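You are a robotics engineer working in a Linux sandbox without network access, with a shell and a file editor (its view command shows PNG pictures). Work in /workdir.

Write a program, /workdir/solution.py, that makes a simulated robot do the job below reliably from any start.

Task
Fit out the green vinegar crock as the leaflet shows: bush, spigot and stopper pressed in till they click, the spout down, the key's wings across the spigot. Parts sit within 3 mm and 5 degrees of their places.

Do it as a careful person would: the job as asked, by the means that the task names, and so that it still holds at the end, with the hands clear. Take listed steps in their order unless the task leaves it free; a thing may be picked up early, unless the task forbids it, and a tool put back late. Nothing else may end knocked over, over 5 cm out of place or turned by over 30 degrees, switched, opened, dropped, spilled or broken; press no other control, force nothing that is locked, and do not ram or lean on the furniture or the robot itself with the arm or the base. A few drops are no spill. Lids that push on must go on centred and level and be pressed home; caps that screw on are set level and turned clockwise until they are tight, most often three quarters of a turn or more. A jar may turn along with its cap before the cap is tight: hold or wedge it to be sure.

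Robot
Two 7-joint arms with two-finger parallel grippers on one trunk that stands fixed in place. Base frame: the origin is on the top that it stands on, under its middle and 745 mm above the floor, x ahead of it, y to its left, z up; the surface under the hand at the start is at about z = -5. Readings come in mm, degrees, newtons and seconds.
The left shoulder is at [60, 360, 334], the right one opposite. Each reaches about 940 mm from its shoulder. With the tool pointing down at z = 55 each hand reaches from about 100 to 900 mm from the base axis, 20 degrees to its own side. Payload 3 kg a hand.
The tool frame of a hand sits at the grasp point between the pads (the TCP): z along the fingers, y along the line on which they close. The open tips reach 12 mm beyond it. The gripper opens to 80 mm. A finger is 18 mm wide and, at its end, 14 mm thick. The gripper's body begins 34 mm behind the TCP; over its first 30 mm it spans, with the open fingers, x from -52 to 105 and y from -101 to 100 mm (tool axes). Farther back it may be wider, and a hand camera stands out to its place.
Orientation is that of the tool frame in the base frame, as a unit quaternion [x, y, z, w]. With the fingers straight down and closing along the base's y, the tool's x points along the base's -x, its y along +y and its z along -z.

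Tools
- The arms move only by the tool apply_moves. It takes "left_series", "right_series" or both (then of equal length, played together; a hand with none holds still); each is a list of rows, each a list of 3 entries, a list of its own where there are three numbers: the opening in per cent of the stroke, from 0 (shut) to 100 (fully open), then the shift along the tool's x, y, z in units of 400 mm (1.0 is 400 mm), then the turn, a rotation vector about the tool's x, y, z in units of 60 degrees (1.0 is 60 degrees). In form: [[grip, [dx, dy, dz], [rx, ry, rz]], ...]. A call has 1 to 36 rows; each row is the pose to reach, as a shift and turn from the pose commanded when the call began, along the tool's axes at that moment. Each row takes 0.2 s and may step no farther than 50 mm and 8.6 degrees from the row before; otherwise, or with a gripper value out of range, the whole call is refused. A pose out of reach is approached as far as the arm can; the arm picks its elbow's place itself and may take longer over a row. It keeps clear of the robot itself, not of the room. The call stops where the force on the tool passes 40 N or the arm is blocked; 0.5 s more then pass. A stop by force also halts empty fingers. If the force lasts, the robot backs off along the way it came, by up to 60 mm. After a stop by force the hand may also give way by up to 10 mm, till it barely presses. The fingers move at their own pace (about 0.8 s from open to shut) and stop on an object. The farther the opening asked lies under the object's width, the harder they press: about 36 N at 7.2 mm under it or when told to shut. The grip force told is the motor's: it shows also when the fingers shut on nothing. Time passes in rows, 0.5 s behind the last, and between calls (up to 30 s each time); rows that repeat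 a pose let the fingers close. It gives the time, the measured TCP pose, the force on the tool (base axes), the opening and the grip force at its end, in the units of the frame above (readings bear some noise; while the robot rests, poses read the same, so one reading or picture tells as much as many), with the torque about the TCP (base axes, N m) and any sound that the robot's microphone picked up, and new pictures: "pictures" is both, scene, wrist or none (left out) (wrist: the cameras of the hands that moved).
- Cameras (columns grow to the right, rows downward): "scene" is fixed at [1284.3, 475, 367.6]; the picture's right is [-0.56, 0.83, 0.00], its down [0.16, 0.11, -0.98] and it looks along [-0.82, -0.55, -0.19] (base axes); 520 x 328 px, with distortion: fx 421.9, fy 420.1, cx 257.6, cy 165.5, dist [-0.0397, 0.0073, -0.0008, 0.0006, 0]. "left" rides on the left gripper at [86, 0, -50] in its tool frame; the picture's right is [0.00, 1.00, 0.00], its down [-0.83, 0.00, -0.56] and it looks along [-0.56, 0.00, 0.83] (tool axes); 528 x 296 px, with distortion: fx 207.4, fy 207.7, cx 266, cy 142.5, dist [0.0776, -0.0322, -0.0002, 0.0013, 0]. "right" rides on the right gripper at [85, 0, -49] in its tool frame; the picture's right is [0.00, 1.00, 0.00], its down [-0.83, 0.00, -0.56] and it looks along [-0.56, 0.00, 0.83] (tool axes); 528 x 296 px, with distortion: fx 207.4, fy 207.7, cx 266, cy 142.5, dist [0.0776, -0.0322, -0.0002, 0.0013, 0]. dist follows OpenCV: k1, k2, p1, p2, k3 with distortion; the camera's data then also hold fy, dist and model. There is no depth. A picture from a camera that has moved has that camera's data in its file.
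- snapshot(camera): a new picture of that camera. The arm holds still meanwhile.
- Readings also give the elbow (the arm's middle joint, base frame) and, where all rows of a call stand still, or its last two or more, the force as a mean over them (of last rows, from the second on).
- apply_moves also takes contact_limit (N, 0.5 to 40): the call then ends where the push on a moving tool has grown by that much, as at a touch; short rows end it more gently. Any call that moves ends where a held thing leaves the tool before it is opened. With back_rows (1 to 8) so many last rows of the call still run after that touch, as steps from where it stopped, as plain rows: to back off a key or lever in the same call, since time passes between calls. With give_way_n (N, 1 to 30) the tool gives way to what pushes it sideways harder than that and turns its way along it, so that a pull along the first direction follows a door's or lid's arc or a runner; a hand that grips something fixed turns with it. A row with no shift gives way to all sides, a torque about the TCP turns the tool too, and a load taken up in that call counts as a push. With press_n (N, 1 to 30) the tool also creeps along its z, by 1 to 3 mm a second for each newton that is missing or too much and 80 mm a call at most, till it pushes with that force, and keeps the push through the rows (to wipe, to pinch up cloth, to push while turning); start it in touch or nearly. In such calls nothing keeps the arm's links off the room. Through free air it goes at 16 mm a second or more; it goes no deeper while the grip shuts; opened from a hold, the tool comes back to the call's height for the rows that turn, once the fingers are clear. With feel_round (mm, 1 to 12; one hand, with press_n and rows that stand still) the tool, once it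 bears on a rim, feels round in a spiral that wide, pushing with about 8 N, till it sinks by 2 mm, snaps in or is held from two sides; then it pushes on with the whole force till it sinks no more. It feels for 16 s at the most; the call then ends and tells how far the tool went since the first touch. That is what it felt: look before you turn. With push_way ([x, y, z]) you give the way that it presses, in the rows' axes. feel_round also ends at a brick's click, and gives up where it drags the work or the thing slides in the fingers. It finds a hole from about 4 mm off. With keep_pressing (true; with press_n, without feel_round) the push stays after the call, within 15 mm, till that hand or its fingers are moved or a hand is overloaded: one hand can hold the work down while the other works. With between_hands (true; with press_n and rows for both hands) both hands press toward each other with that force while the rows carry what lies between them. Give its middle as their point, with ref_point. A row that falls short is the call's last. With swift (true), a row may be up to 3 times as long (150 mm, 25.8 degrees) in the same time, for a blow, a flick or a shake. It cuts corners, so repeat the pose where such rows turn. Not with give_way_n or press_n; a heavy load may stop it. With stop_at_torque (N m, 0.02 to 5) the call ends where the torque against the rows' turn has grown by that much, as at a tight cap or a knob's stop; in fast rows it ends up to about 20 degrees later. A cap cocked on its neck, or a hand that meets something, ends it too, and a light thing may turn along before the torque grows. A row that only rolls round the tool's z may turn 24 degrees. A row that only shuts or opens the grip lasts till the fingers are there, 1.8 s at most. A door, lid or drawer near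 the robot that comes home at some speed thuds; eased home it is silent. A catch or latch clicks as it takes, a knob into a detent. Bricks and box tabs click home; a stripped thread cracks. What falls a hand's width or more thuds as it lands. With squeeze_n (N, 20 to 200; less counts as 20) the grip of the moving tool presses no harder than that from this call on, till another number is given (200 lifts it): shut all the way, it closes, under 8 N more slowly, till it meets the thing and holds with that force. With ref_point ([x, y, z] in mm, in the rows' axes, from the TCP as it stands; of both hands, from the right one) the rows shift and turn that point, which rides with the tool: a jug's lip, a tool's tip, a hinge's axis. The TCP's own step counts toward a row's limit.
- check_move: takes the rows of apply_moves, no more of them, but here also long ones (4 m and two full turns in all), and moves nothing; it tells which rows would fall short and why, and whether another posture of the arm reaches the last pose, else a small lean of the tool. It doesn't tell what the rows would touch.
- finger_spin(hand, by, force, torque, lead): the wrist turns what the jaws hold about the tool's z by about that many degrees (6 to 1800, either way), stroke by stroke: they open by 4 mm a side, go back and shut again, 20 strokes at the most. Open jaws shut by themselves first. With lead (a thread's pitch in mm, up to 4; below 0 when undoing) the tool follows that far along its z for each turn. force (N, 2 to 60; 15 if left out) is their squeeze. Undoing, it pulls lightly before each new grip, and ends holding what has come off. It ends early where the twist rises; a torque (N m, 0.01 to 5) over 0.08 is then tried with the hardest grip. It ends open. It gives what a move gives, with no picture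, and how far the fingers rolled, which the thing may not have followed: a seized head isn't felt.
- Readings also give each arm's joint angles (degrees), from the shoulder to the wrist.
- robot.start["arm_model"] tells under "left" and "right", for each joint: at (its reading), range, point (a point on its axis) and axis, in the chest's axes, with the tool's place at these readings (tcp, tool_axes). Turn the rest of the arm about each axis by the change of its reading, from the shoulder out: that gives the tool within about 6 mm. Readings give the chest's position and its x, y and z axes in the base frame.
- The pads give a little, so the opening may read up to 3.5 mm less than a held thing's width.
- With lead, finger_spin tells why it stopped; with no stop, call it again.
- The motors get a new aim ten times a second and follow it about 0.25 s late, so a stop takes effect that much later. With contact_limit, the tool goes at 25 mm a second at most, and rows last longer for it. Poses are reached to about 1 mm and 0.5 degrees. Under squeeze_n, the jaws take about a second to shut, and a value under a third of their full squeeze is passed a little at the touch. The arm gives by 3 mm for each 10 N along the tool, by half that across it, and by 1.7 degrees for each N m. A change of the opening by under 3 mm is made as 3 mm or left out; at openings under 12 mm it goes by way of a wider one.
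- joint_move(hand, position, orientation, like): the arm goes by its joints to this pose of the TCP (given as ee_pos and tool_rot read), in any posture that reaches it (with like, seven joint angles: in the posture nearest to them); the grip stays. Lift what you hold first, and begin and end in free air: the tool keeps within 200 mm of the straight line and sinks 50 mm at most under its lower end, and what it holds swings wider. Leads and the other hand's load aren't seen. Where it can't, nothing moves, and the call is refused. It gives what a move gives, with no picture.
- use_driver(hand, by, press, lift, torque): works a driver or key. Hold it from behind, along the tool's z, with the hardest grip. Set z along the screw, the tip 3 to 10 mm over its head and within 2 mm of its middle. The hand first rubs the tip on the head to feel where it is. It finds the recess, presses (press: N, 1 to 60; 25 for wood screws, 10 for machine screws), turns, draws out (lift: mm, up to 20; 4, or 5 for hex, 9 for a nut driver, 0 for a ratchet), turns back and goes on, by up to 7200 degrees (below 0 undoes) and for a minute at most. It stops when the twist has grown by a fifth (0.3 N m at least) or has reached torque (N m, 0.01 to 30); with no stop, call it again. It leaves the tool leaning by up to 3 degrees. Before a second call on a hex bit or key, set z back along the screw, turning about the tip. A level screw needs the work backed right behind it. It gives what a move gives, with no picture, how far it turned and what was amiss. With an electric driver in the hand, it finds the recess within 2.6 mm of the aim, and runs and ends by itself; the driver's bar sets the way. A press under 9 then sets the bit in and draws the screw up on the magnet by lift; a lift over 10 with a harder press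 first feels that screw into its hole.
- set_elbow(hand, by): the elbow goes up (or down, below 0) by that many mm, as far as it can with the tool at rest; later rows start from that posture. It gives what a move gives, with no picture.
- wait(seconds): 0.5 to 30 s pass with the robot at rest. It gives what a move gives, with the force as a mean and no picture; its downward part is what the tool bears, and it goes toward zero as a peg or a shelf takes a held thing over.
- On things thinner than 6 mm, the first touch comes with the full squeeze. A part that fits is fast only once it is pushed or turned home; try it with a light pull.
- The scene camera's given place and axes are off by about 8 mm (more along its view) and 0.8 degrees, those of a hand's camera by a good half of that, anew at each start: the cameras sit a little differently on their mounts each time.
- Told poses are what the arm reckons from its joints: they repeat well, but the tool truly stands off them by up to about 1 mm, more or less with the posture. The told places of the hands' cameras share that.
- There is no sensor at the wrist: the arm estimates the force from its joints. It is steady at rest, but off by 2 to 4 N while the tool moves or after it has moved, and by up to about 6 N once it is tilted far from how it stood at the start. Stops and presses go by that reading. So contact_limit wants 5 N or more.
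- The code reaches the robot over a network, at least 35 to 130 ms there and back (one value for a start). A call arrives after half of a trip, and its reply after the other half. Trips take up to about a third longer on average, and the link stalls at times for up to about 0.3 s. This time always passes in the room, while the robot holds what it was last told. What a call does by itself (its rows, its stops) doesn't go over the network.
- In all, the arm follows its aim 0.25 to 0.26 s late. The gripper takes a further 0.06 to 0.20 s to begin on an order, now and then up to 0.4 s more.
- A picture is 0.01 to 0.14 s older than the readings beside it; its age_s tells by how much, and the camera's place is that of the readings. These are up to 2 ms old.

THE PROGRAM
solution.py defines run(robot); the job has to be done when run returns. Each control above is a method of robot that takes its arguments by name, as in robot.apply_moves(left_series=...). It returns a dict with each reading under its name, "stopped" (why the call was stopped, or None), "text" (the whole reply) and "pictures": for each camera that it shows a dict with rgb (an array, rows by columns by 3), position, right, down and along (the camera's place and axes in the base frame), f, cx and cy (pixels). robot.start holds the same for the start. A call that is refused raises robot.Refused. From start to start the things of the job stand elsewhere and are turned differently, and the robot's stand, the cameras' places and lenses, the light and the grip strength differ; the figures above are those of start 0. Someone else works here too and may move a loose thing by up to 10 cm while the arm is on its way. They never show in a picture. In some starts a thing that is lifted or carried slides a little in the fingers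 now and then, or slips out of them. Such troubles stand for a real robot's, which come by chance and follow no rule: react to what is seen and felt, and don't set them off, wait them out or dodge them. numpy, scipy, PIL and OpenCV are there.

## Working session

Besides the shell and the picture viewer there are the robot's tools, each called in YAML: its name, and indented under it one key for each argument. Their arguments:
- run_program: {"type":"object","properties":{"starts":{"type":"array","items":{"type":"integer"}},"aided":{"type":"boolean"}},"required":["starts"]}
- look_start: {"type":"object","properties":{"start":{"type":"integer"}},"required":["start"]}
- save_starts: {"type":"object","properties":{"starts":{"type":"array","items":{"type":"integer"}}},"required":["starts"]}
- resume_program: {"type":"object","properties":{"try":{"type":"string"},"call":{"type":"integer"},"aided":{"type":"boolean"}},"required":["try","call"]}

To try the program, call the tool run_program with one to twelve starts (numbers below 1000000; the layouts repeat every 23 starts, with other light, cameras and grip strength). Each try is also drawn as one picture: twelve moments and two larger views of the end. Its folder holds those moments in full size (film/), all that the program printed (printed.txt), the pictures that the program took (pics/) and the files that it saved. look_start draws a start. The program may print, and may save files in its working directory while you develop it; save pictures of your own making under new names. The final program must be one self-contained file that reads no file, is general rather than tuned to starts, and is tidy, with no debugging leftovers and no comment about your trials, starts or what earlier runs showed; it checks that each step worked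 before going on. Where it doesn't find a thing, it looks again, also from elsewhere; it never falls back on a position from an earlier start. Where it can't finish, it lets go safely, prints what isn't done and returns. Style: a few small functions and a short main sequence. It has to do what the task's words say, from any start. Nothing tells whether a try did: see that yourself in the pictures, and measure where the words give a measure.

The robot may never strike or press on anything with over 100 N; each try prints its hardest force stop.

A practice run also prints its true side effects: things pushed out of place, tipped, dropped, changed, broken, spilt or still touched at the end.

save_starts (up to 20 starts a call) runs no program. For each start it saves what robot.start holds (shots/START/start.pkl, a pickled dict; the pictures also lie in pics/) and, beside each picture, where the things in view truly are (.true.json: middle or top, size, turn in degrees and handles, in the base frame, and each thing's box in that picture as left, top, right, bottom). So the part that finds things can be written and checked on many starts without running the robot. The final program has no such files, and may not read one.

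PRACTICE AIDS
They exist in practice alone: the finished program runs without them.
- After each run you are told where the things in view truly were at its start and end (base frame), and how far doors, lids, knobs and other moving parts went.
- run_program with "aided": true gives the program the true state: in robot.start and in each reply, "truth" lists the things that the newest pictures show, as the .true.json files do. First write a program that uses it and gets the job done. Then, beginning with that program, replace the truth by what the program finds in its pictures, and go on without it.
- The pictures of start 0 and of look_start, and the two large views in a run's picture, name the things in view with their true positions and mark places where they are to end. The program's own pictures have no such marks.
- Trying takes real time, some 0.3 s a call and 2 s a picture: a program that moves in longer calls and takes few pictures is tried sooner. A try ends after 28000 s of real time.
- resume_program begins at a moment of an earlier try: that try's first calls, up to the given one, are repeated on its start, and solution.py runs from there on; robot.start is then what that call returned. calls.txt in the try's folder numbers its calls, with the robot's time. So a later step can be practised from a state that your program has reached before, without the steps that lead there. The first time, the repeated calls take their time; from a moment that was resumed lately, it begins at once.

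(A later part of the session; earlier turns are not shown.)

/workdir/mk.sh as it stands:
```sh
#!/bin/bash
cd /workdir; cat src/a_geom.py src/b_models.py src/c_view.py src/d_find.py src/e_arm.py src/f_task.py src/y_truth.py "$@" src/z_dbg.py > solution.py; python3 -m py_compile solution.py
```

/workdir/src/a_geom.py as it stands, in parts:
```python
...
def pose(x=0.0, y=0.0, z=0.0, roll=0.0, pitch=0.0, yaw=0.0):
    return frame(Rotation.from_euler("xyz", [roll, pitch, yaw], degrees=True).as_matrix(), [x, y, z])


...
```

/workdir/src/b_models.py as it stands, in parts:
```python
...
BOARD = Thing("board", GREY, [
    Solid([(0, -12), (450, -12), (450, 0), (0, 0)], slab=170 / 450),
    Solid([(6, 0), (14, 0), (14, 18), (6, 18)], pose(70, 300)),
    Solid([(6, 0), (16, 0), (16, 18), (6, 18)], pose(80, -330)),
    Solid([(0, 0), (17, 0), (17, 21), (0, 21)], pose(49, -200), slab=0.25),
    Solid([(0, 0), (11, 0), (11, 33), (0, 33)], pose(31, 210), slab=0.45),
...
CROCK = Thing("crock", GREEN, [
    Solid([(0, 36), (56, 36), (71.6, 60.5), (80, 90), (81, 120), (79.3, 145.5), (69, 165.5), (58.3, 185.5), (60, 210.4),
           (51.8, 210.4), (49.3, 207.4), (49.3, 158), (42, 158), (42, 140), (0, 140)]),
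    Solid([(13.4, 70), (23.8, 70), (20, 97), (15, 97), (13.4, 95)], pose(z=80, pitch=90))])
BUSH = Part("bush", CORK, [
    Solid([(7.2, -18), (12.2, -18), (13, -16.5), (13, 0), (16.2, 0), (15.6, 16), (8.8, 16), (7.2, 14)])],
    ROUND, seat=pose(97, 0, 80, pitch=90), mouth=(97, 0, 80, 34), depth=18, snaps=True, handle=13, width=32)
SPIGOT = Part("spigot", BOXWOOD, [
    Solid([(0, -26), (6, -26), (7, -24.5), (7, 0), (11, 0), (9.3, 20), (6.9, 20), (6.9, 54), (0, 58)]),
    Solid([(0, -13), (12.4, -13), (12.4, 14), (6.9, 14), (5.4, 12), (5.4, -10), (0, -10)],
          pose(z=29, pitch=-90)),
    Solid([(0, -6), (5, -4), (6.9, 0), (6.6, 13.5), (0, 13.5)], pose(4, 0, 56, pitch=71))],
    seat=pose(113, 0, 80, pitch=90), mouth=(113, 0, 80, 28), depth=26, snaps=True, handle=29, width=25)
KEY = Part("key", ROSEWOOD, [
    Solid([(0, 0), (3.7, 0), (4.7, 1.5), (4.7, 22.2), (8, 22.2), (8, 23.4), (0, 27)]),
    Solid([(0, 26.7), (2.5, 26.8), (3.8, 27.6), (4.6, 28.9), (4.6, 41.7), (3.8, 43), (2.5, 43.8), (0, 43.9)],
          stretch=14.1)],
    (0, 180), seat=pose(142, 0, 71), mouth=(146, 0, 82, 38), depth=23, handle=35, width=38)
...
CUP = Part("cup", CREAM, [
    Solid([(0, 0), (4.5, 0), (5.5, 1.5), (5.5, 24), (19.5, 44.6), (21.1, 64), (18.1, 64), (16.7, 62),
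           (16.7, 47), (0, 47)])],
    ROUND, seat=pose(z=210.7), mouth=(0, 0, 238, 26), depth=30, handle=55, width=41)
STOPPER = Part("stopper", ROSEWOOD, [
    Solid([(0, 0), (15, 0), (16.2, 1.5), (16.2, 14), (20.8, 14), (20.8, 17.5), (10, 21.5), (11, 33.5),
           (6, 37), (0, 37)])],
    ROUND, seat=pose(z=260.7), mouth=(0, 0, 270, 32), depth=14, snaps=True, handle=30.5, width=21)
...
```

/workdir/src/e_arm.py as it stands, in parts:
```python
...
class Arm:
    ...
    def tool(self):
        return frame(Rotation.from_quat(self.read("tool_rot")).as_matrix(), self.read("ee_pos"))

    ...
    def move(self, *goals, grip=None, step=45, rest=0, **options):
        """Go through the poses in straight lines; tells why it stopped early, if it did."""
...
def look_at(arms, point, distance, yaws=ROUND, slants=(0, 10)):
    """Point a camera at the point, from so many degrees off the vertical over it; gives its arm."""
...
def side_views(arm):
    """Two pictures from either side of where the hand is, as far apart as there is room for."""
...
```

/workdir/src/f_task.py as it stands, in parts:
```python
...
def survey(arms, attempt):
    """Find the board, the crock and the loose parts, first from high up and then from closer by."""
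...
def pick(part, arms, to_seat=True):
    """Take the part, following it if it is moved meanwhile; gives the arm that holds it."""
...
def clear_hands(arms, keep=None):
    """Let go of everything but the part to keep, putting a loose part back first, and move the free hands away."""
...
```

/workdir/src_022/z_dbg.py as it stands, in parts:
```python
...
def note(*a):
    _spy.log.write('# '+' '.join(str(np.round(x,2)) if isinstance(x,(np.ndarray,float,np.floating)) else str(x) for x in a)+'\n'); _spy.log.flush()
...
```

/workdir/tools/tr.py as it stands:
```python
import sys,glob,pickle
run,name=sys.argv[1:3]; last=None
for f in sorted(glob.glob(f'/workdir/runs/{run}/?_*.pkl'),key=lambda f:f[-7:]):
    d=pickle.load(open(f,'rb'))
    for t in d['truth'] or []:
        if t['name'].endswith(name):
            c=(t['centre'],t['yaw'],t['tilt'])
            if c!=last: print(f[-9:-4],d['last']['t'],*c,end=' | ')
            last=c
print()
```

run_program:
  starts: [0,1,5,9,10,12]
  aided: true

```text
start 0: the program ran to its end; ended at 803 s after 450 calls; force stops 0; side effects: none; picture: runs/023_start0/film.png
truly, at the start (base frame, mm): spigot key middle [576.0, 303.0, 29.0], turned 93.0 degrees; round wooden grate middle [306.0, -332.0, 33.0], turned 91.0 degrees; stoneware lid middle [466.0, 279.0, 27.0], turned -28.0 degrees; filling cup middle [474.0, -417.0, 39.0], turned -120.0 degrees; cork bush middle [518.0, -313.0, 29.0], turned 81.0 degrees; boxwood spigot middle [591.0, 90.0, 35.0], turned 81.0 degrees; knobbed stopper middle [367.0, 80.0, 25.0], turned 140.0 degrees; stoneware crock middle [433.0, -98.0, 112.0], turned 81.0 degrees; leaflet middle [223.0, 199.0, 127.0], turned 78.0 degrees
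truly, at the end (base frame, mm): spigot key middle [565.0, -119.0, 100.0], turned 81.0 degrees; stoneware lid middle [423.0, -97.0, 228.0], turned -37.0 degrees; filling cup middle [423.0, -97.0, 250.0], turned -9.0 degrees; cork bush middle [520.0, -111.0, 87.0], turned 81.0 degrees; boxwood spigot middle [557.0, -117.0, 83.0], turned 81.0 degrees; knobbed stopper middle [423.0, -97.0, 286.0], turned -139.0 degrees
truly, parts that move: brown carton left bottom flap turns from 90 (shut) to 0 (open) degrees: 0 at the start, 0 to 0 on the way, 0 at the end; brown carton front bottom flap turns from 90 (shut) to 0 (open) degrees: 0 at the start, 0 to 0 on the way, 0 at the end; brown carton back bottom flap turns from 90 (shut) to 0 (open) degrees: 0 at the start, 0 to 0 on the way, 0 at the end
grate: the grate slipped out of the fingers

start 1: the program ran to its end; ended at 729 s after 399 calls; force stops 0; side effects: none; picture: runs/023_start1/film.png
truly, at the start (base frame, mm): spigot key middle [590.0, 340.0, 27.0], turned 74.0 degrees; round wooden grate middle [508.0, -417.0, 31.0], turned 69.0 degrees; stoneware lid middle [468.0, 340.0, 25.0], turned 82.0 degrees; filling cup middle [619.0, -313.0, 37.0], turned 158.0 degrees; cork bush middle [560.0, -253.0, 28.0], turned 83.0 degrees; boxwood spigot middle [622.0, 153.0, 34.0], turned 83.0 degrees; knobbed stopper middle [465.0, 93.0, 24.0], turned 118.0 degrees; stoneware crock middle [469.0, -39.0, 110.0], turned 83.0 degrees; crock parts board middle [529.0, -47.0, 16.0], turned 83.0 degrees
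truly, at the end (base frame, mm): spigot key middle [602.0, -58.0, 99.0], turned 82.0 degrees; stoneware lid middle [461.0, -37.0, 226.0], turned 74.0 degrees; filling cup middle [460.0, -37.0, 248.0], turned -27.0 degrees; cork bush middle [557.0, -51.0, 85.0], turned 82.0 degrees; boxwood spigot middle [594.0, -57.0, 82.0], turned 82.0 degrees; knobbed stopper middle [460.0, -37.0, 285.0], turned 51.0 degrees

start 5: the program ran to its end; ended at 736 s after 411 calls; force stops 0; side effects: none; picture: runs/023_start5/film.png
truly, at the start (base frame, mm): spigot key middle [697.0, 156.0, 33.0], turned -12.0 degrees; stoneware lid middle [821.0, 194.0, 31.0], turned 132.0 degrees; filling cup middle [298.0, -307.0, 43.0], turned -143.0 degrees; cork bush middle [334.0, -159.0, 33.0], turned 39.0 degrees; boxwood spigot middle [658.0, 93.0, 40.0], turned 39.0 degrees; knobbed stopper middle [549.0, 156.0, 30.0], turned 49.0 degrees; leaflet middle [476.0, 470.0, 132.0], turned 49.0 degrees; stoneware crock middle [415.0, 59.0, 116.0], turned 39.0 degrees; crock parts board middle [453.0, 12.0, 22.0], turned 39.0 degrees
truly, at the end (base frame, mm): spigot key middle [499.0, -44.0, 105.0], turned -141.0 degrees; stoneware lid middle [409.0, 67.0, 232.0], turned -67.0 degrees; filling cup middle [408.0, 68.0, 254.0], turned -163.0 degrees; cork bush middle [470.0, -9.0, 91.0], turned 39.0 degrees; boxwood spigot middle [494.0, -38.0, 88.0], turned 39.0 degrees; knobbed stopper middle [408.0, 68.0, 291.0], turned 29.0 degrees; leaflet middle [476.0, 470.0, 132.0], turned 49.0 degrees

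start 9: the program ran to its end; ended at 669 s after 376 calls; force stops 0; side effects: none; picture: runs/023_start9/film.png
truly, at the start (base frame, mm): spigot key middle [446.0, 245.0, 26.0], turned 128.0 degrees; round wooden grate middle [569.0, -336.0, 30.0], turned -10.0 degrees; stoneware lid middle [522.0, 353.0, 24.0], turned -173.0 degrees; filling cup middle [239.0, -388.0, 36.0], turned 99.0 degrees; cork bush middle [491.0, -285.0, 26.0], turned 76.0 degrees; boxwood spigot middle [603.0, 110.0, 32.0], turned 76.0 degrees; knobbed stopper middle [474.0, 130.0, 22.0], turned -169.0 degrees; stoneware crock middle [427.0, -62.0, 109.0], turned 76.0 degrees; crock parts board middle [486.0, -77.0, 14.0], turned 76.0 degrees; leaflet middle [245.0, 299.0, 124.0], turned 82.0 degrees
truly, at the end (base frame, mm): spigot key middle [557.0, -97.0, 98.0], turned 75.0 degrees; stoneware lid middle [418.0, -60.0, 225.0], turned 173.0 degrees; filling cup middle [417.0, -60.0, 247.0], turned 84.0 degrees; cork bush middle [513.0, -85.0, 84.0], turned 75.0 degrees; boxwood spigot middle [549.0, -95.0, 80.0], turned 75.0 degrees; knobbed stopper middle [417.0, -60.0, 283.0], turned -124.0 degrees

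start 10: the program ran to its end; ended at 799 s after 451 calls; force stops 0; side effects: none; picture: runs/023_start10/film.png
truly, at the start (base frame, mm): spigot key middle [462.0, 87.0, 30.0], turned 168.0 degrees; round wooden grate middle [434.0, -630.0, 34.0], turned -94.0 degrees; stoneware lid middle [488.0, 215.0, 28.0], turned -116.0 degrees; filling cup middle [583.0, -626.0, 40.0], turned -20.0 degrees; cork bush middle [564.0, -405.0, 30.0], turned 88.0 degrees; boxwood spigot middle [589.0, 4.0, 37.0], turned 88.0 degrees; knobbed stopper middle [386.0, -16.0, 26.0], turned -41.0 degrees; stoneware crock middle [454.0, -201.0, 113.0], turned 88.0 degrees; crock parts board middle [514.0, -203.0, 18.0], turned 88.0 degrees
truly, at the end (base frame, mm): spigot key middle [587.0, -205.0, 102.0], turned -91.0 degrees; stoneware lid middle [444.0, -203.0, 229.0], turned 35.0 degrees; filling cup middle [444.0, -203.0, 251.0], turned 39.0 degrees; cork bush middle [541.0, -204.0, 88.0], turned 89.0 degrees; boxwood spigot middle [578.0, -205.0, 85.0], turned 89.0 degrees; knobbed stopper middle [444.0, -203.0, 287.0], turned 49.0 degrees

start 12: the program ran to its end; ended at 1097 s after 396 calls; force stops 0; side effects: none; picture: runs/023_start12/film.png
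truly, at the start (base frame, mm): spigot key middle [703.0, 177.0, 24.0], turned -99.0 degrees; round wooden grate middle [387.0, -326.0, 28.0], turned 119.0 degrees; stoneware lid middle [543.0, 241.0, 22.0], turned -104.0 degrees; filling cup middle [373.0, -453.0, 34.0], turned -17.0 degrees; cork bush middle [505.0, -266.0, 25.0], turned 78.0 degrees; boxwood spigot middle [599.0, 133.0, 31.0], turned 78.0 degrees; knobbed stopper middle [356.0, -159.0, 21.0], turned -39.0 degrees; stoneware crock middle [431.0, -47.0, 107.0], turned 78.0 degrees; crock parts board middle [491.0, -59.0, 13.0], turned 78.0 degrees; leaflet middle [243.0, 262.0, 123.0], turned 78.0 degrees
truly, at the end (base frame, mm): spigot key middle [703.0, 177.0, 24.0], turned -99.0 degrees; round wooden grate middle [403.0, -259.0, 28.0], turned 119.0 degrees; stoneware lid middle [543.0, 240.0, 22.0], turned -104.0 degrees; filling cup middle [373.0, -453.0, 34.0], turned -17.0 degrees; cork bush middle [515.0, -66.0, 82.0], turned 77.0 degrees; boxwood spigot middle [636.0, 155.0, 20.0], turned -116.0 degrees; knobbed stopper middle [356.0, -159.0, 21.0], turned -39.0 degrees
truly, parts that move: brown carton left bottom flap turns from 90 (shut) to 0 (open) degrees: 0 at the start, 0 to 0 on the way, 0 at the end; brown carton front bottom flap turns from 90 (shut) to 0 (open) degrees: 0 at the start, 0 to 0 on the way, 0 at the end; brown carton back bottom flap turns from 90 (shut) to 0 (open) degrees: 0 at the start, 0 to 0 on the way, 0 at the end
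spigot: the spigot slipped out of the fingers
spigot: the spigot does not stay put
spigot: the spigot does not stay put
spigot: the spigot does not stay put
spigot: the spigot does not stay put
spigot: the spigot does not stay put
spigot: the spigot does not stay put
Not fitted: spigot, key, grate, lid, cup, stopper
```

```bash
cd /workdir; grep -h -B5 -A1 'slipped' runs/023_start0/log.txt | sed -E 's/ q=\[[^]]*\]//' | cut -c1-260; python3 tools/tr.py 023_start0 grate; grep -h -B5 -A1 'slipped' runs/023_start12/log.txt | sed -E 's/ q=\[[^]]*\]//'| cut -c1-260;  python3 tools/tr.py 023_start12 'boxwood spigot'; grep -H MOVED runs/023*/log.txt | cut -c10-140; grep -H '# slid' runs/023*/log.txt | tr -s ' ' | python3 -c "
import sys,re
for l in sys.stdin:
    n=[float(x) for x in re.findall(r'-?\d+\.\d*',l.split('#')[1])]
    if max(map(abs,n[:3]))>1.4 or max(map(abs,n[3:6]))>2.5: print(l[9:].strip())"
```

```text
268 apply_moves right {'contact_limit': 8} t=500.9 p=[307.0, -331.7, 48.5] F=[-0.2, 0.8, 2.4] w=40.0/0.0 
269 apply_moves right {'squeeze_n': 60} t=502.8 p=[307.0, -331.8, 48.4] F=[-0.1, 0.9, 2.7] w=16.0/36.1 
270 snapshot right {'camera': 'right'} 
# held closed [-0.58  0.11  0.33] 0.46
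271 apply_moves right {} t=504.6 p=[306.4, -331.9, 99.1] F=[-0.5, 0.2, -1.3] w=0.0/28.2 stopped in row 5 (right hand): the held thing left the tool; the commanded pose is now the measured one
# TROUBLE the grate slipped out of the fingers
272 apply_moves right {} t=506.1 p=[306.5, -331.9, 99.0] F=[-0.5, 0.2, -1.2] w=16.0/0.0 
l_003 3.3 [306.0, -332.0, 33.0] 91.0 0 | l_278 525.2 [305.0, -331.0, 33.0] 92.0 0 | r_297 562.5 [437.0, -126.0, 290.0] 113.0 0 | r_299 564.0 [413.0, -70.0, 289.0] 113.0 0 | r_302 568.1 [424.0, -96.0, 249.0] 113.0 0 | r_314 587.0 [424.0, -96.0, 191.0] 114.0 0 | 
114 snapshot left {'camera': 'left'} 
# held closed [ 2.72 -0.01 -0.27] 0.61
115 apply_moves left {} t=212.6 p=[607.7, 131.0, 86.8] F=[0.9, 2.4, -1.5] w=24.9/28.0 
# travel left 2 25.13 (0, 0, 0, 0, 0, 0, 0)
116 apply_moves left {} t=214.3 p=[612.2, 84.0, 108.4] F=[2.3, 3.6, 0.2] w=0.0/20.2 stopped in row 4 (left hand): the held thing left the tool; the commanded pose is now the measured one
# TROUBLE the spigot slipped out of the fingers
117 apply_moves left {} t=215.8 p=[612.0, 83.9, 108.5] F=[1.6, 3.1, 0.2] w=15.9/0.0 
l_003 3.3 [599.0, 133.0, 31.0] 78.0 90 | l_123 232.3 [636.0, 155.0, 20.0] -116.0 90 | 
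start12/log.txt:# MOVED grate [387.0, -326.0, 28.0] -> [399.0, -277.0, 28.0] yaw 119.0->119.0 tilt 0
start12/log.txt:# MOVED grate [399.0, -277.0, 28.0] -> [404.0, -259.0, 28.0] yaw 119.0->119.0 tilt 0
start10/log.txt:# slid [-3.06 0.37 1.93] [0.01 2.1 0.06] 0.77 0.89
start10/log.txt:# slid [-0.24 0.44 -0.17] [-0.02 3.43 -0. ] 0.53 0.65
start5/log.txt:# slid [ 1.09 -0.04 -3.19] [ 0.19 -1.68 -0.06] 0.46 0.61
start5/log.txt:# slid [-0.11 0.16 2.99] [ 0.07 -0.43 0.02] 0.29 0.49
start9/log.txt:# slid [ 6.66 -0.11 -2.24] [-0.03 -0.49 -0.05] 0.42 0.58
start9/log.txt:# slid [-1.54 0.14 0.5 ] [ 0.11 1.4 -0.31] 0.72 0.84
```

View /workdir/runs/023_start1/film.png

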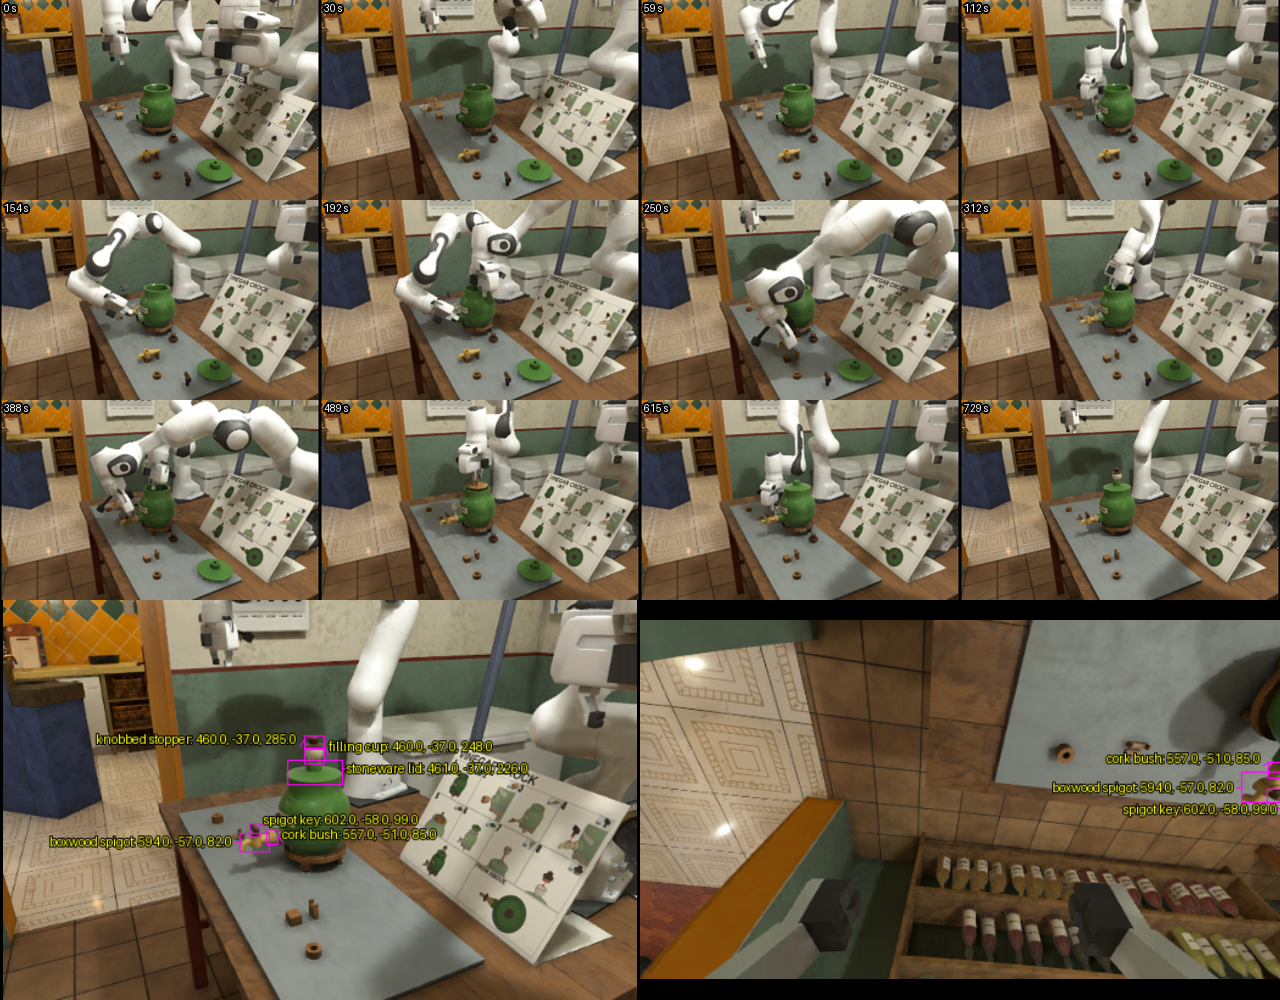

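```bash
cd /workdir && cp -r src src_023 && cat > /tmp/drop.py <<'EOF'

def run(robot):
    arms = left, right = Arm(robot, "left"), Arm(robot, "right")
    left.other, right.other = right, left
    survey(arms, 0); rng=np.random.default_rng(int(CROCK.at[0,3]*10))
    for part in (CUP, STOPPER, KEY, SPIGOT, BUSH):
        try:
            arm=pick(part, arms, to_seat=False); o=arm.origin[:3,3]
            arm.load=None
            arm.move(pose(*rng.uniform(-25,25,2),rng.uniform(0,30))@arm.tool@pose(pitch=rng.uniform(-12,12)),grip=80,step=8,rest=8)
            side_views(look_at(arms,o,230))
            t=_spy.truth[part.name]; print(part.name,part.name in _spy.fresh,np.round(np.subtract(t['centre'],[*o[:2],BOARD.at[2,3]])),t['tilt'],np.round(np.array(t['foot_top_z'])-BOARD.at[2,3]),end=' | '); note('FALLEN',part.name,o)
        except Trouble as e: print(e); clear_hands(arms)
EOF
./mk.sh /tmp/drop.py; grep -hE '# seated|=====' runs/023_start{0,1,5,9,10}/log.txt | tr -s ' ' | awk '/=====/{p=$3;next}{print p,$0}' | sort -s -k1,1 | sed 's/# seated//' | awk '{if($1!=q)printf "\n%s:",$1; q=$1; $1=""; printf "%s |",$0}'
```

```text
bush: [-0.56 0.13 0.31] [0.15 0.39 0. ] 0.91 | [-0.22 0.22 0.15] [ 0.29 -0.16 0.35] 0.98 | [-0.03 0.33 -1. ] [-0.3 0.28 -0. ] 0.77 | [-0.37 0.03 0.06] [ 0.42 0.15 -0.03] 0.8 | [-0.25 -0.01 0.12] [-0.07 0.16 0. ] 1.0 |
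cup: [ 0.24 1.08 -0.81] [ 0.19 -0.05 0. ] 0.74 | [-0.85 -0.13 0.18] [-0.17 0.33 -0. ] 0.72 | [-0.51 -0.6 0.73] [-0.11 0.25 -0. ] 0.64 | [-0.03 -0.71 -0.66] [-0. 0.1 -0.11] 0.73 | [-0.43 -0.41 -0.5 ] [-0.04 0.22 -0. ] 0.76 |
grate: [-0.19 -0.42 -0.94] [-0.13 1.4 0.08] 0.52 | [ 0.09 1.34 -2.12] [ 1.29 -0.72 0.05] 0.67 | [-1.61 0.2 -1.69] [-0.49 1.29 0. ] 0.53 | [-0.08 0.66 -1.33] [ 0.2 0.8 -0.05] 0.61 | [ 0.52 0.89 -1.34] [ 1.03 0.35 -0. ] 0.63 |
key: [ 0.38 -0.32 0.9 ] [-0.14 -0.19 -0.76] 0.81 | [-0.28 0.93 -0.6 ] [0.74 0.77 0.35] 0.83 | [-0.43 -0.68 1.47] [-0.06 -0.08 -2.32] 0.78 | [ 0.28 -0.55 0.03] [-0.05 -0.19 0.9 ] 0.76 | [-1.07 0.92 1.15] [ 0.14 -0.14 -1.54] 0.73 |
lid: [ 0.06 -0.43 -0.03] [-0.07 -0.53 0. ] 0.55 | [ 0.03 0.24 -0.44] [-0.03 -0.82 0. ] 0.61 | [ 0.58 -0.34 0.09] [-0.35 -0.56 -0. ] 0.65 | [-0.38 0.31 -0.1 ] [ 0.17 -0.68 0.01] 0.58 | [-0.56 0.63 0.21] [ 0.12 -0.36 -0.14] 0.59 |
spigot: [-0.15 -0.11 -0.17] [-0.11 -0.23 0.16] 0.69 | [-0.39 0.43 0.22] [-0.68 -0.97 -0.05] 0.66 | [ 0.1 0.29 -1.23] [-0.02 0.14 -0.49] 0.67 | [-0.03 0.08 -1.65] [-0.08 -0.3 0.16] 0.66 | [-0.01 -1.54 -1.17] [ 0.14 -0.07 -0.07] 0.69 |
stopper: [0.48 0.07 0.25] [-0.33 -0.19 -0. ] 0.63 | [-0.64 0.5 0.57] [ 0.43 0.16 -0. ] 0.74 | [0.28 0.19 0.55] [-0.26 -0.18 0.14] 0.77 | [-0.08 0.37 0.33] [0.29 0.12 0.16] 0.74 | [0.15 0.02 1.1 ] [0.11 0.12 0. ] 0.75 |
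```

run_program:
  starts: [3,7,13,14,15,18]
  aided: true

```text
start 3: the program ran to its end; ended at 276 s after 137 calls; force stops 0; side effects: none; picture: runs/024_start3/film.png
truly, at the start (base frame, mm): spigot key middle [631.0, 295.0, 27.0], turned 114.0 degrees; round wooden grate middle [326.0, -362.0, 31.0], turned 0.0 degrees; stoneware lid middle [493.0, 315.0, 25.0], turned -11.0 degrees; filling cup middle [417.0, -389.0, 37.0], turned -79.0 degrees; cork bush middle [561.0, -264.0, 27.0], turned 83.0 degrees; boxwood spigot middle [622.0, 141.0, 34.0], turned 83.0 degrees; knobbed stopper middle [420.0, 180.0, 24.0], turned -144.0 degrees; stoneware crock middle [470.0, -51.0, 110.0], turned 83.0 degrees; leaflet middle [229.0, 221.0, 126.0], turned 77.0 degrees
truly, at the end (base frame, mm): spigot key middle [671.0, 298.0, 13.0], turned 67.0 degrees; round wooden grate middle [326.0, -362.0, 31.0], turned 0.0 degrees; stoneware lid middle [493.0, 315.0, 25.0], turned -11.0 degrees; filling cup middle [416.0, -389.0, 37.0], turned -79.0 degrees; cork bush middle [579.0, -264.0, 24.0], turned 100.0 degrees; boxwood spigot middle [622.0, 141.0, 34.0], turned 83.0 degrees; knobbed stopper middle [472.0, 184.0, 23.0], turned -56.0 degrees; stoneware crock middle [470.0, -51.0, 110.0], turned 83.0 degrees; crock parts board middle [530.0, -59.0, 16.0], turned 83.0 degrees; wrapped nougat bar middle [519.0, -420.0, -201.0], turned 84.0 degrees; brown carton left bottom flap middle [535.0, -170.0, -219.0], turned to 0.0 degrees (shut 90.0, open 0.0); brown carton front bottom flap middle [544.0, -136.0, -225.0], turned to 0.0 degrees (shut 90.0, open 0.0); gift goods board middle [420.0, -407.0, -221.0], turned 83.0 degrees
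truly, parts that move: brown carton left bottom flap turns from 90 (shut) to 0 (open) degrees: 0 at the start, 0 to 0 on the way, 0 at the end; brown carton front bottom flap turns from 90 (shut) to 0 (open) degrees: 0 at the start, 0 to 0 on the way, 0 at the end; brown carton right bottom flap turns from 90 (shut) to 0 (open) degrees: -0 at the start, -0 to -0 on the way, -0 at the end; brown carton back bottom flap turns from 90 (shut) to 0 (open) degrees: 0 at the start, 0 to 0 on the way, 0 at the end
cup True [-1.  0. 31.] 0 [-1. 63.] | stopper True [51.  4. 17.] 122 [-18.  51.] | key True [39.  2.  7.] 98 [-4. 18.] | spigot True [20. -3. 28.] 90 [11. 45.] | bush True [17. -1. 18.] 101 [-4. 39.] |

start 7: the program ran to its end; ended at 271 s after 133 calls; force stops 0; side effects: none; picture: runs/024_start7/film.png
truly, at the start (base frame, mm): spigot key middle [789.0, 246.0, 26.0], turned 175.0 degrees; round wooden grate middle [291.0, -349.0, 30.0], turned 26.0 degrees; stoneware lid middle [653.0, 318.0, 24.0], turned 150.0 degrees; filling cup middle [225.0, -100.0, 36.0], turned -56.0 degrees; cork bush middle [394.0, -166.0, 26.0], turned 56.0 degrees; boxwood spigot middle [633.0, 167.0, 33.0], turned 56.0 degrees; knobbed stopper middle [496.0, 269.0, 23.0], turned 13.0 degrees; leaflet middle [342.0, 426.0, 125.0], turned 53.0 degrees; stoneware crock middle [410.0, 65.0, 109.0], turned 56.0 degrees; crock parts board middle [460.0, 31.0, 15.0], turned 56.0 degrees
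truly, at the end (base frame, mm): spigot key middle [789.0, 246.0, 26.0], turned 175.0 degrees; round wooden grate middle [291.0, -349.0, 30.0], turned 26.0 degrees; stoneware lid middle [653.0, 318.0, 24.0], turned 150.0 degrees; filling cup middle [224.0, -102.0, 36.0], turned -56.0 degrees; cork bush middle [452.0, -204.0, 20.0], turned 89.0 degrees; boxwood spigot middle [611.0, 152.0, 16.0], turned 69.0 degrees; knobbed stopper middle [495.0, 269.0, 23.0], turned 14.0 degrees; stoneware crock middle [410.0, 65.0, 109.0], turned 56.0 degrees; crock parts board middle [460.0, 31.0, 15.0], turned 56.0 degrees; leaflet middle [342.0, 426.0, 125.0], turned 53.0 degrees
cup True [-2. -2. 32.] 0 [-0. 64.] | stopper True [-2. -0. 19.] 0 [-0. 37.] | no hand can take the key as it lies
spigot True [ -5. -27.  12.] 87 [-3. 27.] | bush True [ 56. -38.  16.] 80 [-7. 38.] |

start 13: the program ran to its end; ended at 268 s after 138 calls; force stops 0; side effects: none; picture: runs/024_start13/film.png
truly, at the start (base frame, mm): spigot key middle [710.0, 346.0, 32.0], turned 51.0 degrees; round wooden grate middle [521.0, -418.0, 36.0], turned -52.0 degrees; stoneware lid middle [503.0, 440.0, 30.0], turned 54.0 degrees; filling cup middle [307.0, -262.0, 42.0], turned 36.0 degrees; cork bush middle [539.0, -189.0, 32.0], turned 82.0 degrees; boxwood spigot middle [603.0, 216.0, 39.0], turned 82.0 degrees; knobbed stopper middle [388.0, 185.0, 28.0], turned -7.0 degrees; stoneware crock middle [450.0, 25.0, 115.0], turned 82.0 degrees; leaflet middle [252.0, 373.0, 131.0], turned 87.0 degrees; crock parts board middle [510.0, 17.0, 20.0], turned 82.0 degrees
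truly, at the end (base frame, mm): spigot key middle [710.0, 346.0, 32.0], turned 51.0 degrees; round wooden grate middle [521.0, -418.0, 36.0], turned -52.0 degrees; stoneware lid middle [503.0, 440.0, 30.0], turned 54.0 degrees; filling cup middle [308.0, -262.0, 42.0], turned 36.0 degrees; cork bush middle [605.0, -275.0, 26.0], turned 172.0 degrees; boxwood spigot middle [598.0, 217.0, 39.0], turned 83.0 degrees; knobbed stopper middle [388.0, 185.0, 28.0], turned -7.0 degrees; stoneware crock middle [450.0, 25.0, 115.0], turned 82.0 degrees; crock parts board middle [510.0, 17.0, 20.0], turned 82.0 degrees; leaflet middle [252.0, 373.0, 131.0], turned 87.0 degrees
cup True [ 1.  1. 31.] 0 [-1. 63.] | stopper True [-1. -0. 17.] 0 [-1. 36.] | the key is not in sight
spigot True [15. -3. 28.] 90 [10. 45.] | bush True [ 63. -88.  15.] 80 [-6. 35.] |

start 14: the program ran to its end; ended at 19 s after 16 calls; force stops 0; side effects: none; picture: runs/024_start14/film.png
truly, at the start (base frame, mm): spigot key middle [617.0, 66.0, 34.0], turned 9.0 degrees; round wooden grate middle [375.0, -595.0, 38.0], turned -46.0 degrees; stoneware lid middle [457.0, 185.0, 32.0], turned -23.0 degrees; filling cup middle [555.0, -628.0, 44.0], turned 18.0 degrees; cork bush middle [557.0, -399.0, 34.0], turned 89.0 degrees; boxwood spigot middle [577.0, 10.0, 41.0], turned 89.0 degrees; knobbed stopper middle [437.0, 32.0, 30.0], turned 152.0 degrees; stoneware crock middle [445.0, -197.0, 117.0], turned 89.0 degrees; crock parts board middle [505.0, -198.0, 22.0], turned 89.0 degrees
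truly, at the end (base frame, mm): spigot key middle [617.0, 66.0, 34.0], turned 9.0 degrees; round wooden grate middle [375.0, -595.0, 38.0], turned -46.0 degrees; stoneware lid middle [457.0, 185.0, 32.0], turned -23.0 degrees; filling cup middle [555.0, -628.0, 44.0], turned 18.0 degrees; cork bush middle [557.0, -399.0, 34.0], turned 89.0 degrees; boxwood spigot middle [577.0, 10.0, 41.0], turned 89.0 degrees; knobbed stopper middle [437.0, 32.0, 30.0], turned 152.0 degrees; stoneware crock middle [445.0, -197.0, 117.0], turned 89.0 degrees
find_board:417 < survey:762 < run:1105 Trouble('the parts board is not in sight')

start 15: the program ran to its end; ended at 323 s after 157 calls; force stops 0; side effects: none; picture: runs/024_start15/film.png
truly, at the start (base frame, mm): spigot key middle [736.0, 192.0, 28.0], turned 24.0 degrees; round wooden grate middle [320.0, -291.0, 32.0], turned -14.0 degrees; stoneware lid middle [516.0, 349.0, 26.0], turned -140.0 degrees; filling cup middle [443.0, -422.0, 38.0], turned -10.0 degrees; cork bush middle [510.0, -253.0, 29.0], turned 76.0 degrees; boxwood spigot middle [621.0, 142.0, 35.0], turned 75.0 degrees; knobbed stopper middle [430.0, 189.0, 25.0], turned -167.0 degrees; stoneware crock middle [446.0, -30.0, 111.0], turned 75.0 degrees; crock parts board middle [505.0, -45.0, 17.0], turned 75.0 degrees
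truly, at the end (base frame, mm): spigot key middle [736.0, 192.0, 28.0], turned 24.0 degrees; round wooden grate middle [320.0, -291.0, 32.0], turned -14.0 degrees; stoneware lid middle [516.0, 349.0, 26.0], turned -140.0 degrees; filling cup middle [434.0, -495.0, 13.0], turned -176.0 degrees; cork bush middle [549.0, -267.0, 23.0], turned 152.0 degrees; boxwood spigot middle [622.0, 142.0, 35.0], turned 75.0 degrees; knobbed stopper middle [410.0, 147.0, 24.0], turned 132.0 degrees; stoneware crock middle [446.0, -30.0, 111.0], turned 75.0 degrees; crock parts board middle [505.0, -45.0, 17.0], turned 75.0 degrees; gift goods board middle [351.0, -377.0, -220.0], turned 75.0 degrees
cup True [ -9. -72.   6.] 87 [-25.  38.] | stopper True [-21. -42.  17.] 122 [-18.  52.] | the key does not stay put
spigot True [21. -5. 28.] 90 [11. 45.] | bush True [ 38. -16.  16.] 180 [-1. 33.] |

start 18: the program ran to its end; ended at 277 s after 141 calls; force stops 0; side effects: none; picture: runs/024_start18/film.png
truly, at the start (base frame, mm): spigot key middle [437.0, 74.0, 29.0], turned 145.0 degrees; round wooden grate middle [272.0, -544.0, 33.0], turned 129.0 degrees; stoneware lid middle [451.0, 204.0, 27.0], turned -44.0 degrees; filling cup middle [412.0, -404.0, 39.0], turned 3.0 degrees; cork bush middle [478.0, -375.0, 29.0], turned 78.0 degrees; boxwood spigot middle [575.0, 24.0, 36.0], turned 78.0 degrees; knobbed stopper middle [420.0, -32.0, 25.0], turned -6.0 degrees; stoneware crock middle [406.0, -154.0, 112.0], turned 78.0 degrees; crock parts board middle [465.0, -167.0, 17.0], turned 78.0 degrees
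truly, at the end (base frame, mm): spigot key middle [437.0, 75.0, 29.0], turned 145.0 degrees; round wooden grate middle [272.0, -544.0, 33.0], turned 129.0 degrees; stoneware lid middle [451.0, 204.0, 27.0], turned -44.0 degrees; filling cup middle [407.0, -401.0, 39.0], turned 3.0 degrees; cork bush middle [491.0, -376.0, 29.0], turned 142.0 degrees; boxwood spigot middle [571.0, 21.0, 36.0], turned 71.0 degrees; knobbed stopper middle [417.0, -32.0, 25.0], turned -6.0 degrees; stoneware crock middle [406.0, -154.0, 112.0], turned 78.0 degrees; crock parts board middle [465.0, -167.0, 17.0], turned 78.0 degrees; brown carton left bottom flap middle [461.0, -279.0, -217.0], turned to 0.0 degrees (shut 90.0, open 0.0); wrapped nougat bar middle [422.0, -526.0, -199.0], turned 79.0 degrees; brown carton front bottom flap middle [472.0, -245.0, -223.0], turned to 0.0 degrees (shut 90.0, open 0.0); gift goods board middle [325.0, -505.0, -219.0], turned 78.0 degrees
truly, parts that move: brown carton left bottom flap turns from 90 (shut) to 0 (open) degrees: 0 at the start, 0 to 0 on the way, 0 at the end; brown carton front bottom flap turns from 90 (shut) to 0 (open) degrees: 0 at the start, 0 to 0 on the way, 0 at the end; brown carton back bottom flap turns from 90 (shut) to 0 (open) degrees: 0 at the start, 0 to 0 on the way, 0 at the end; brown carton right bottom flap turns from 90 (shut) to 0 (open) degrees: -0 at the start, -0 to -0 on the way, -0 at the end
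cup True [-5.  3. 31.] 0 [-1. 63.] | stopper True [-4. -1. 17.] 0 [-1. 36.] | key True [-0. -0. 21.] 0 [-1. 43.] | spigot True [16. -8. 28.] 90 [10. 45.] | bush True [11. -2. 21.] 80 [-3. 44.] |
```

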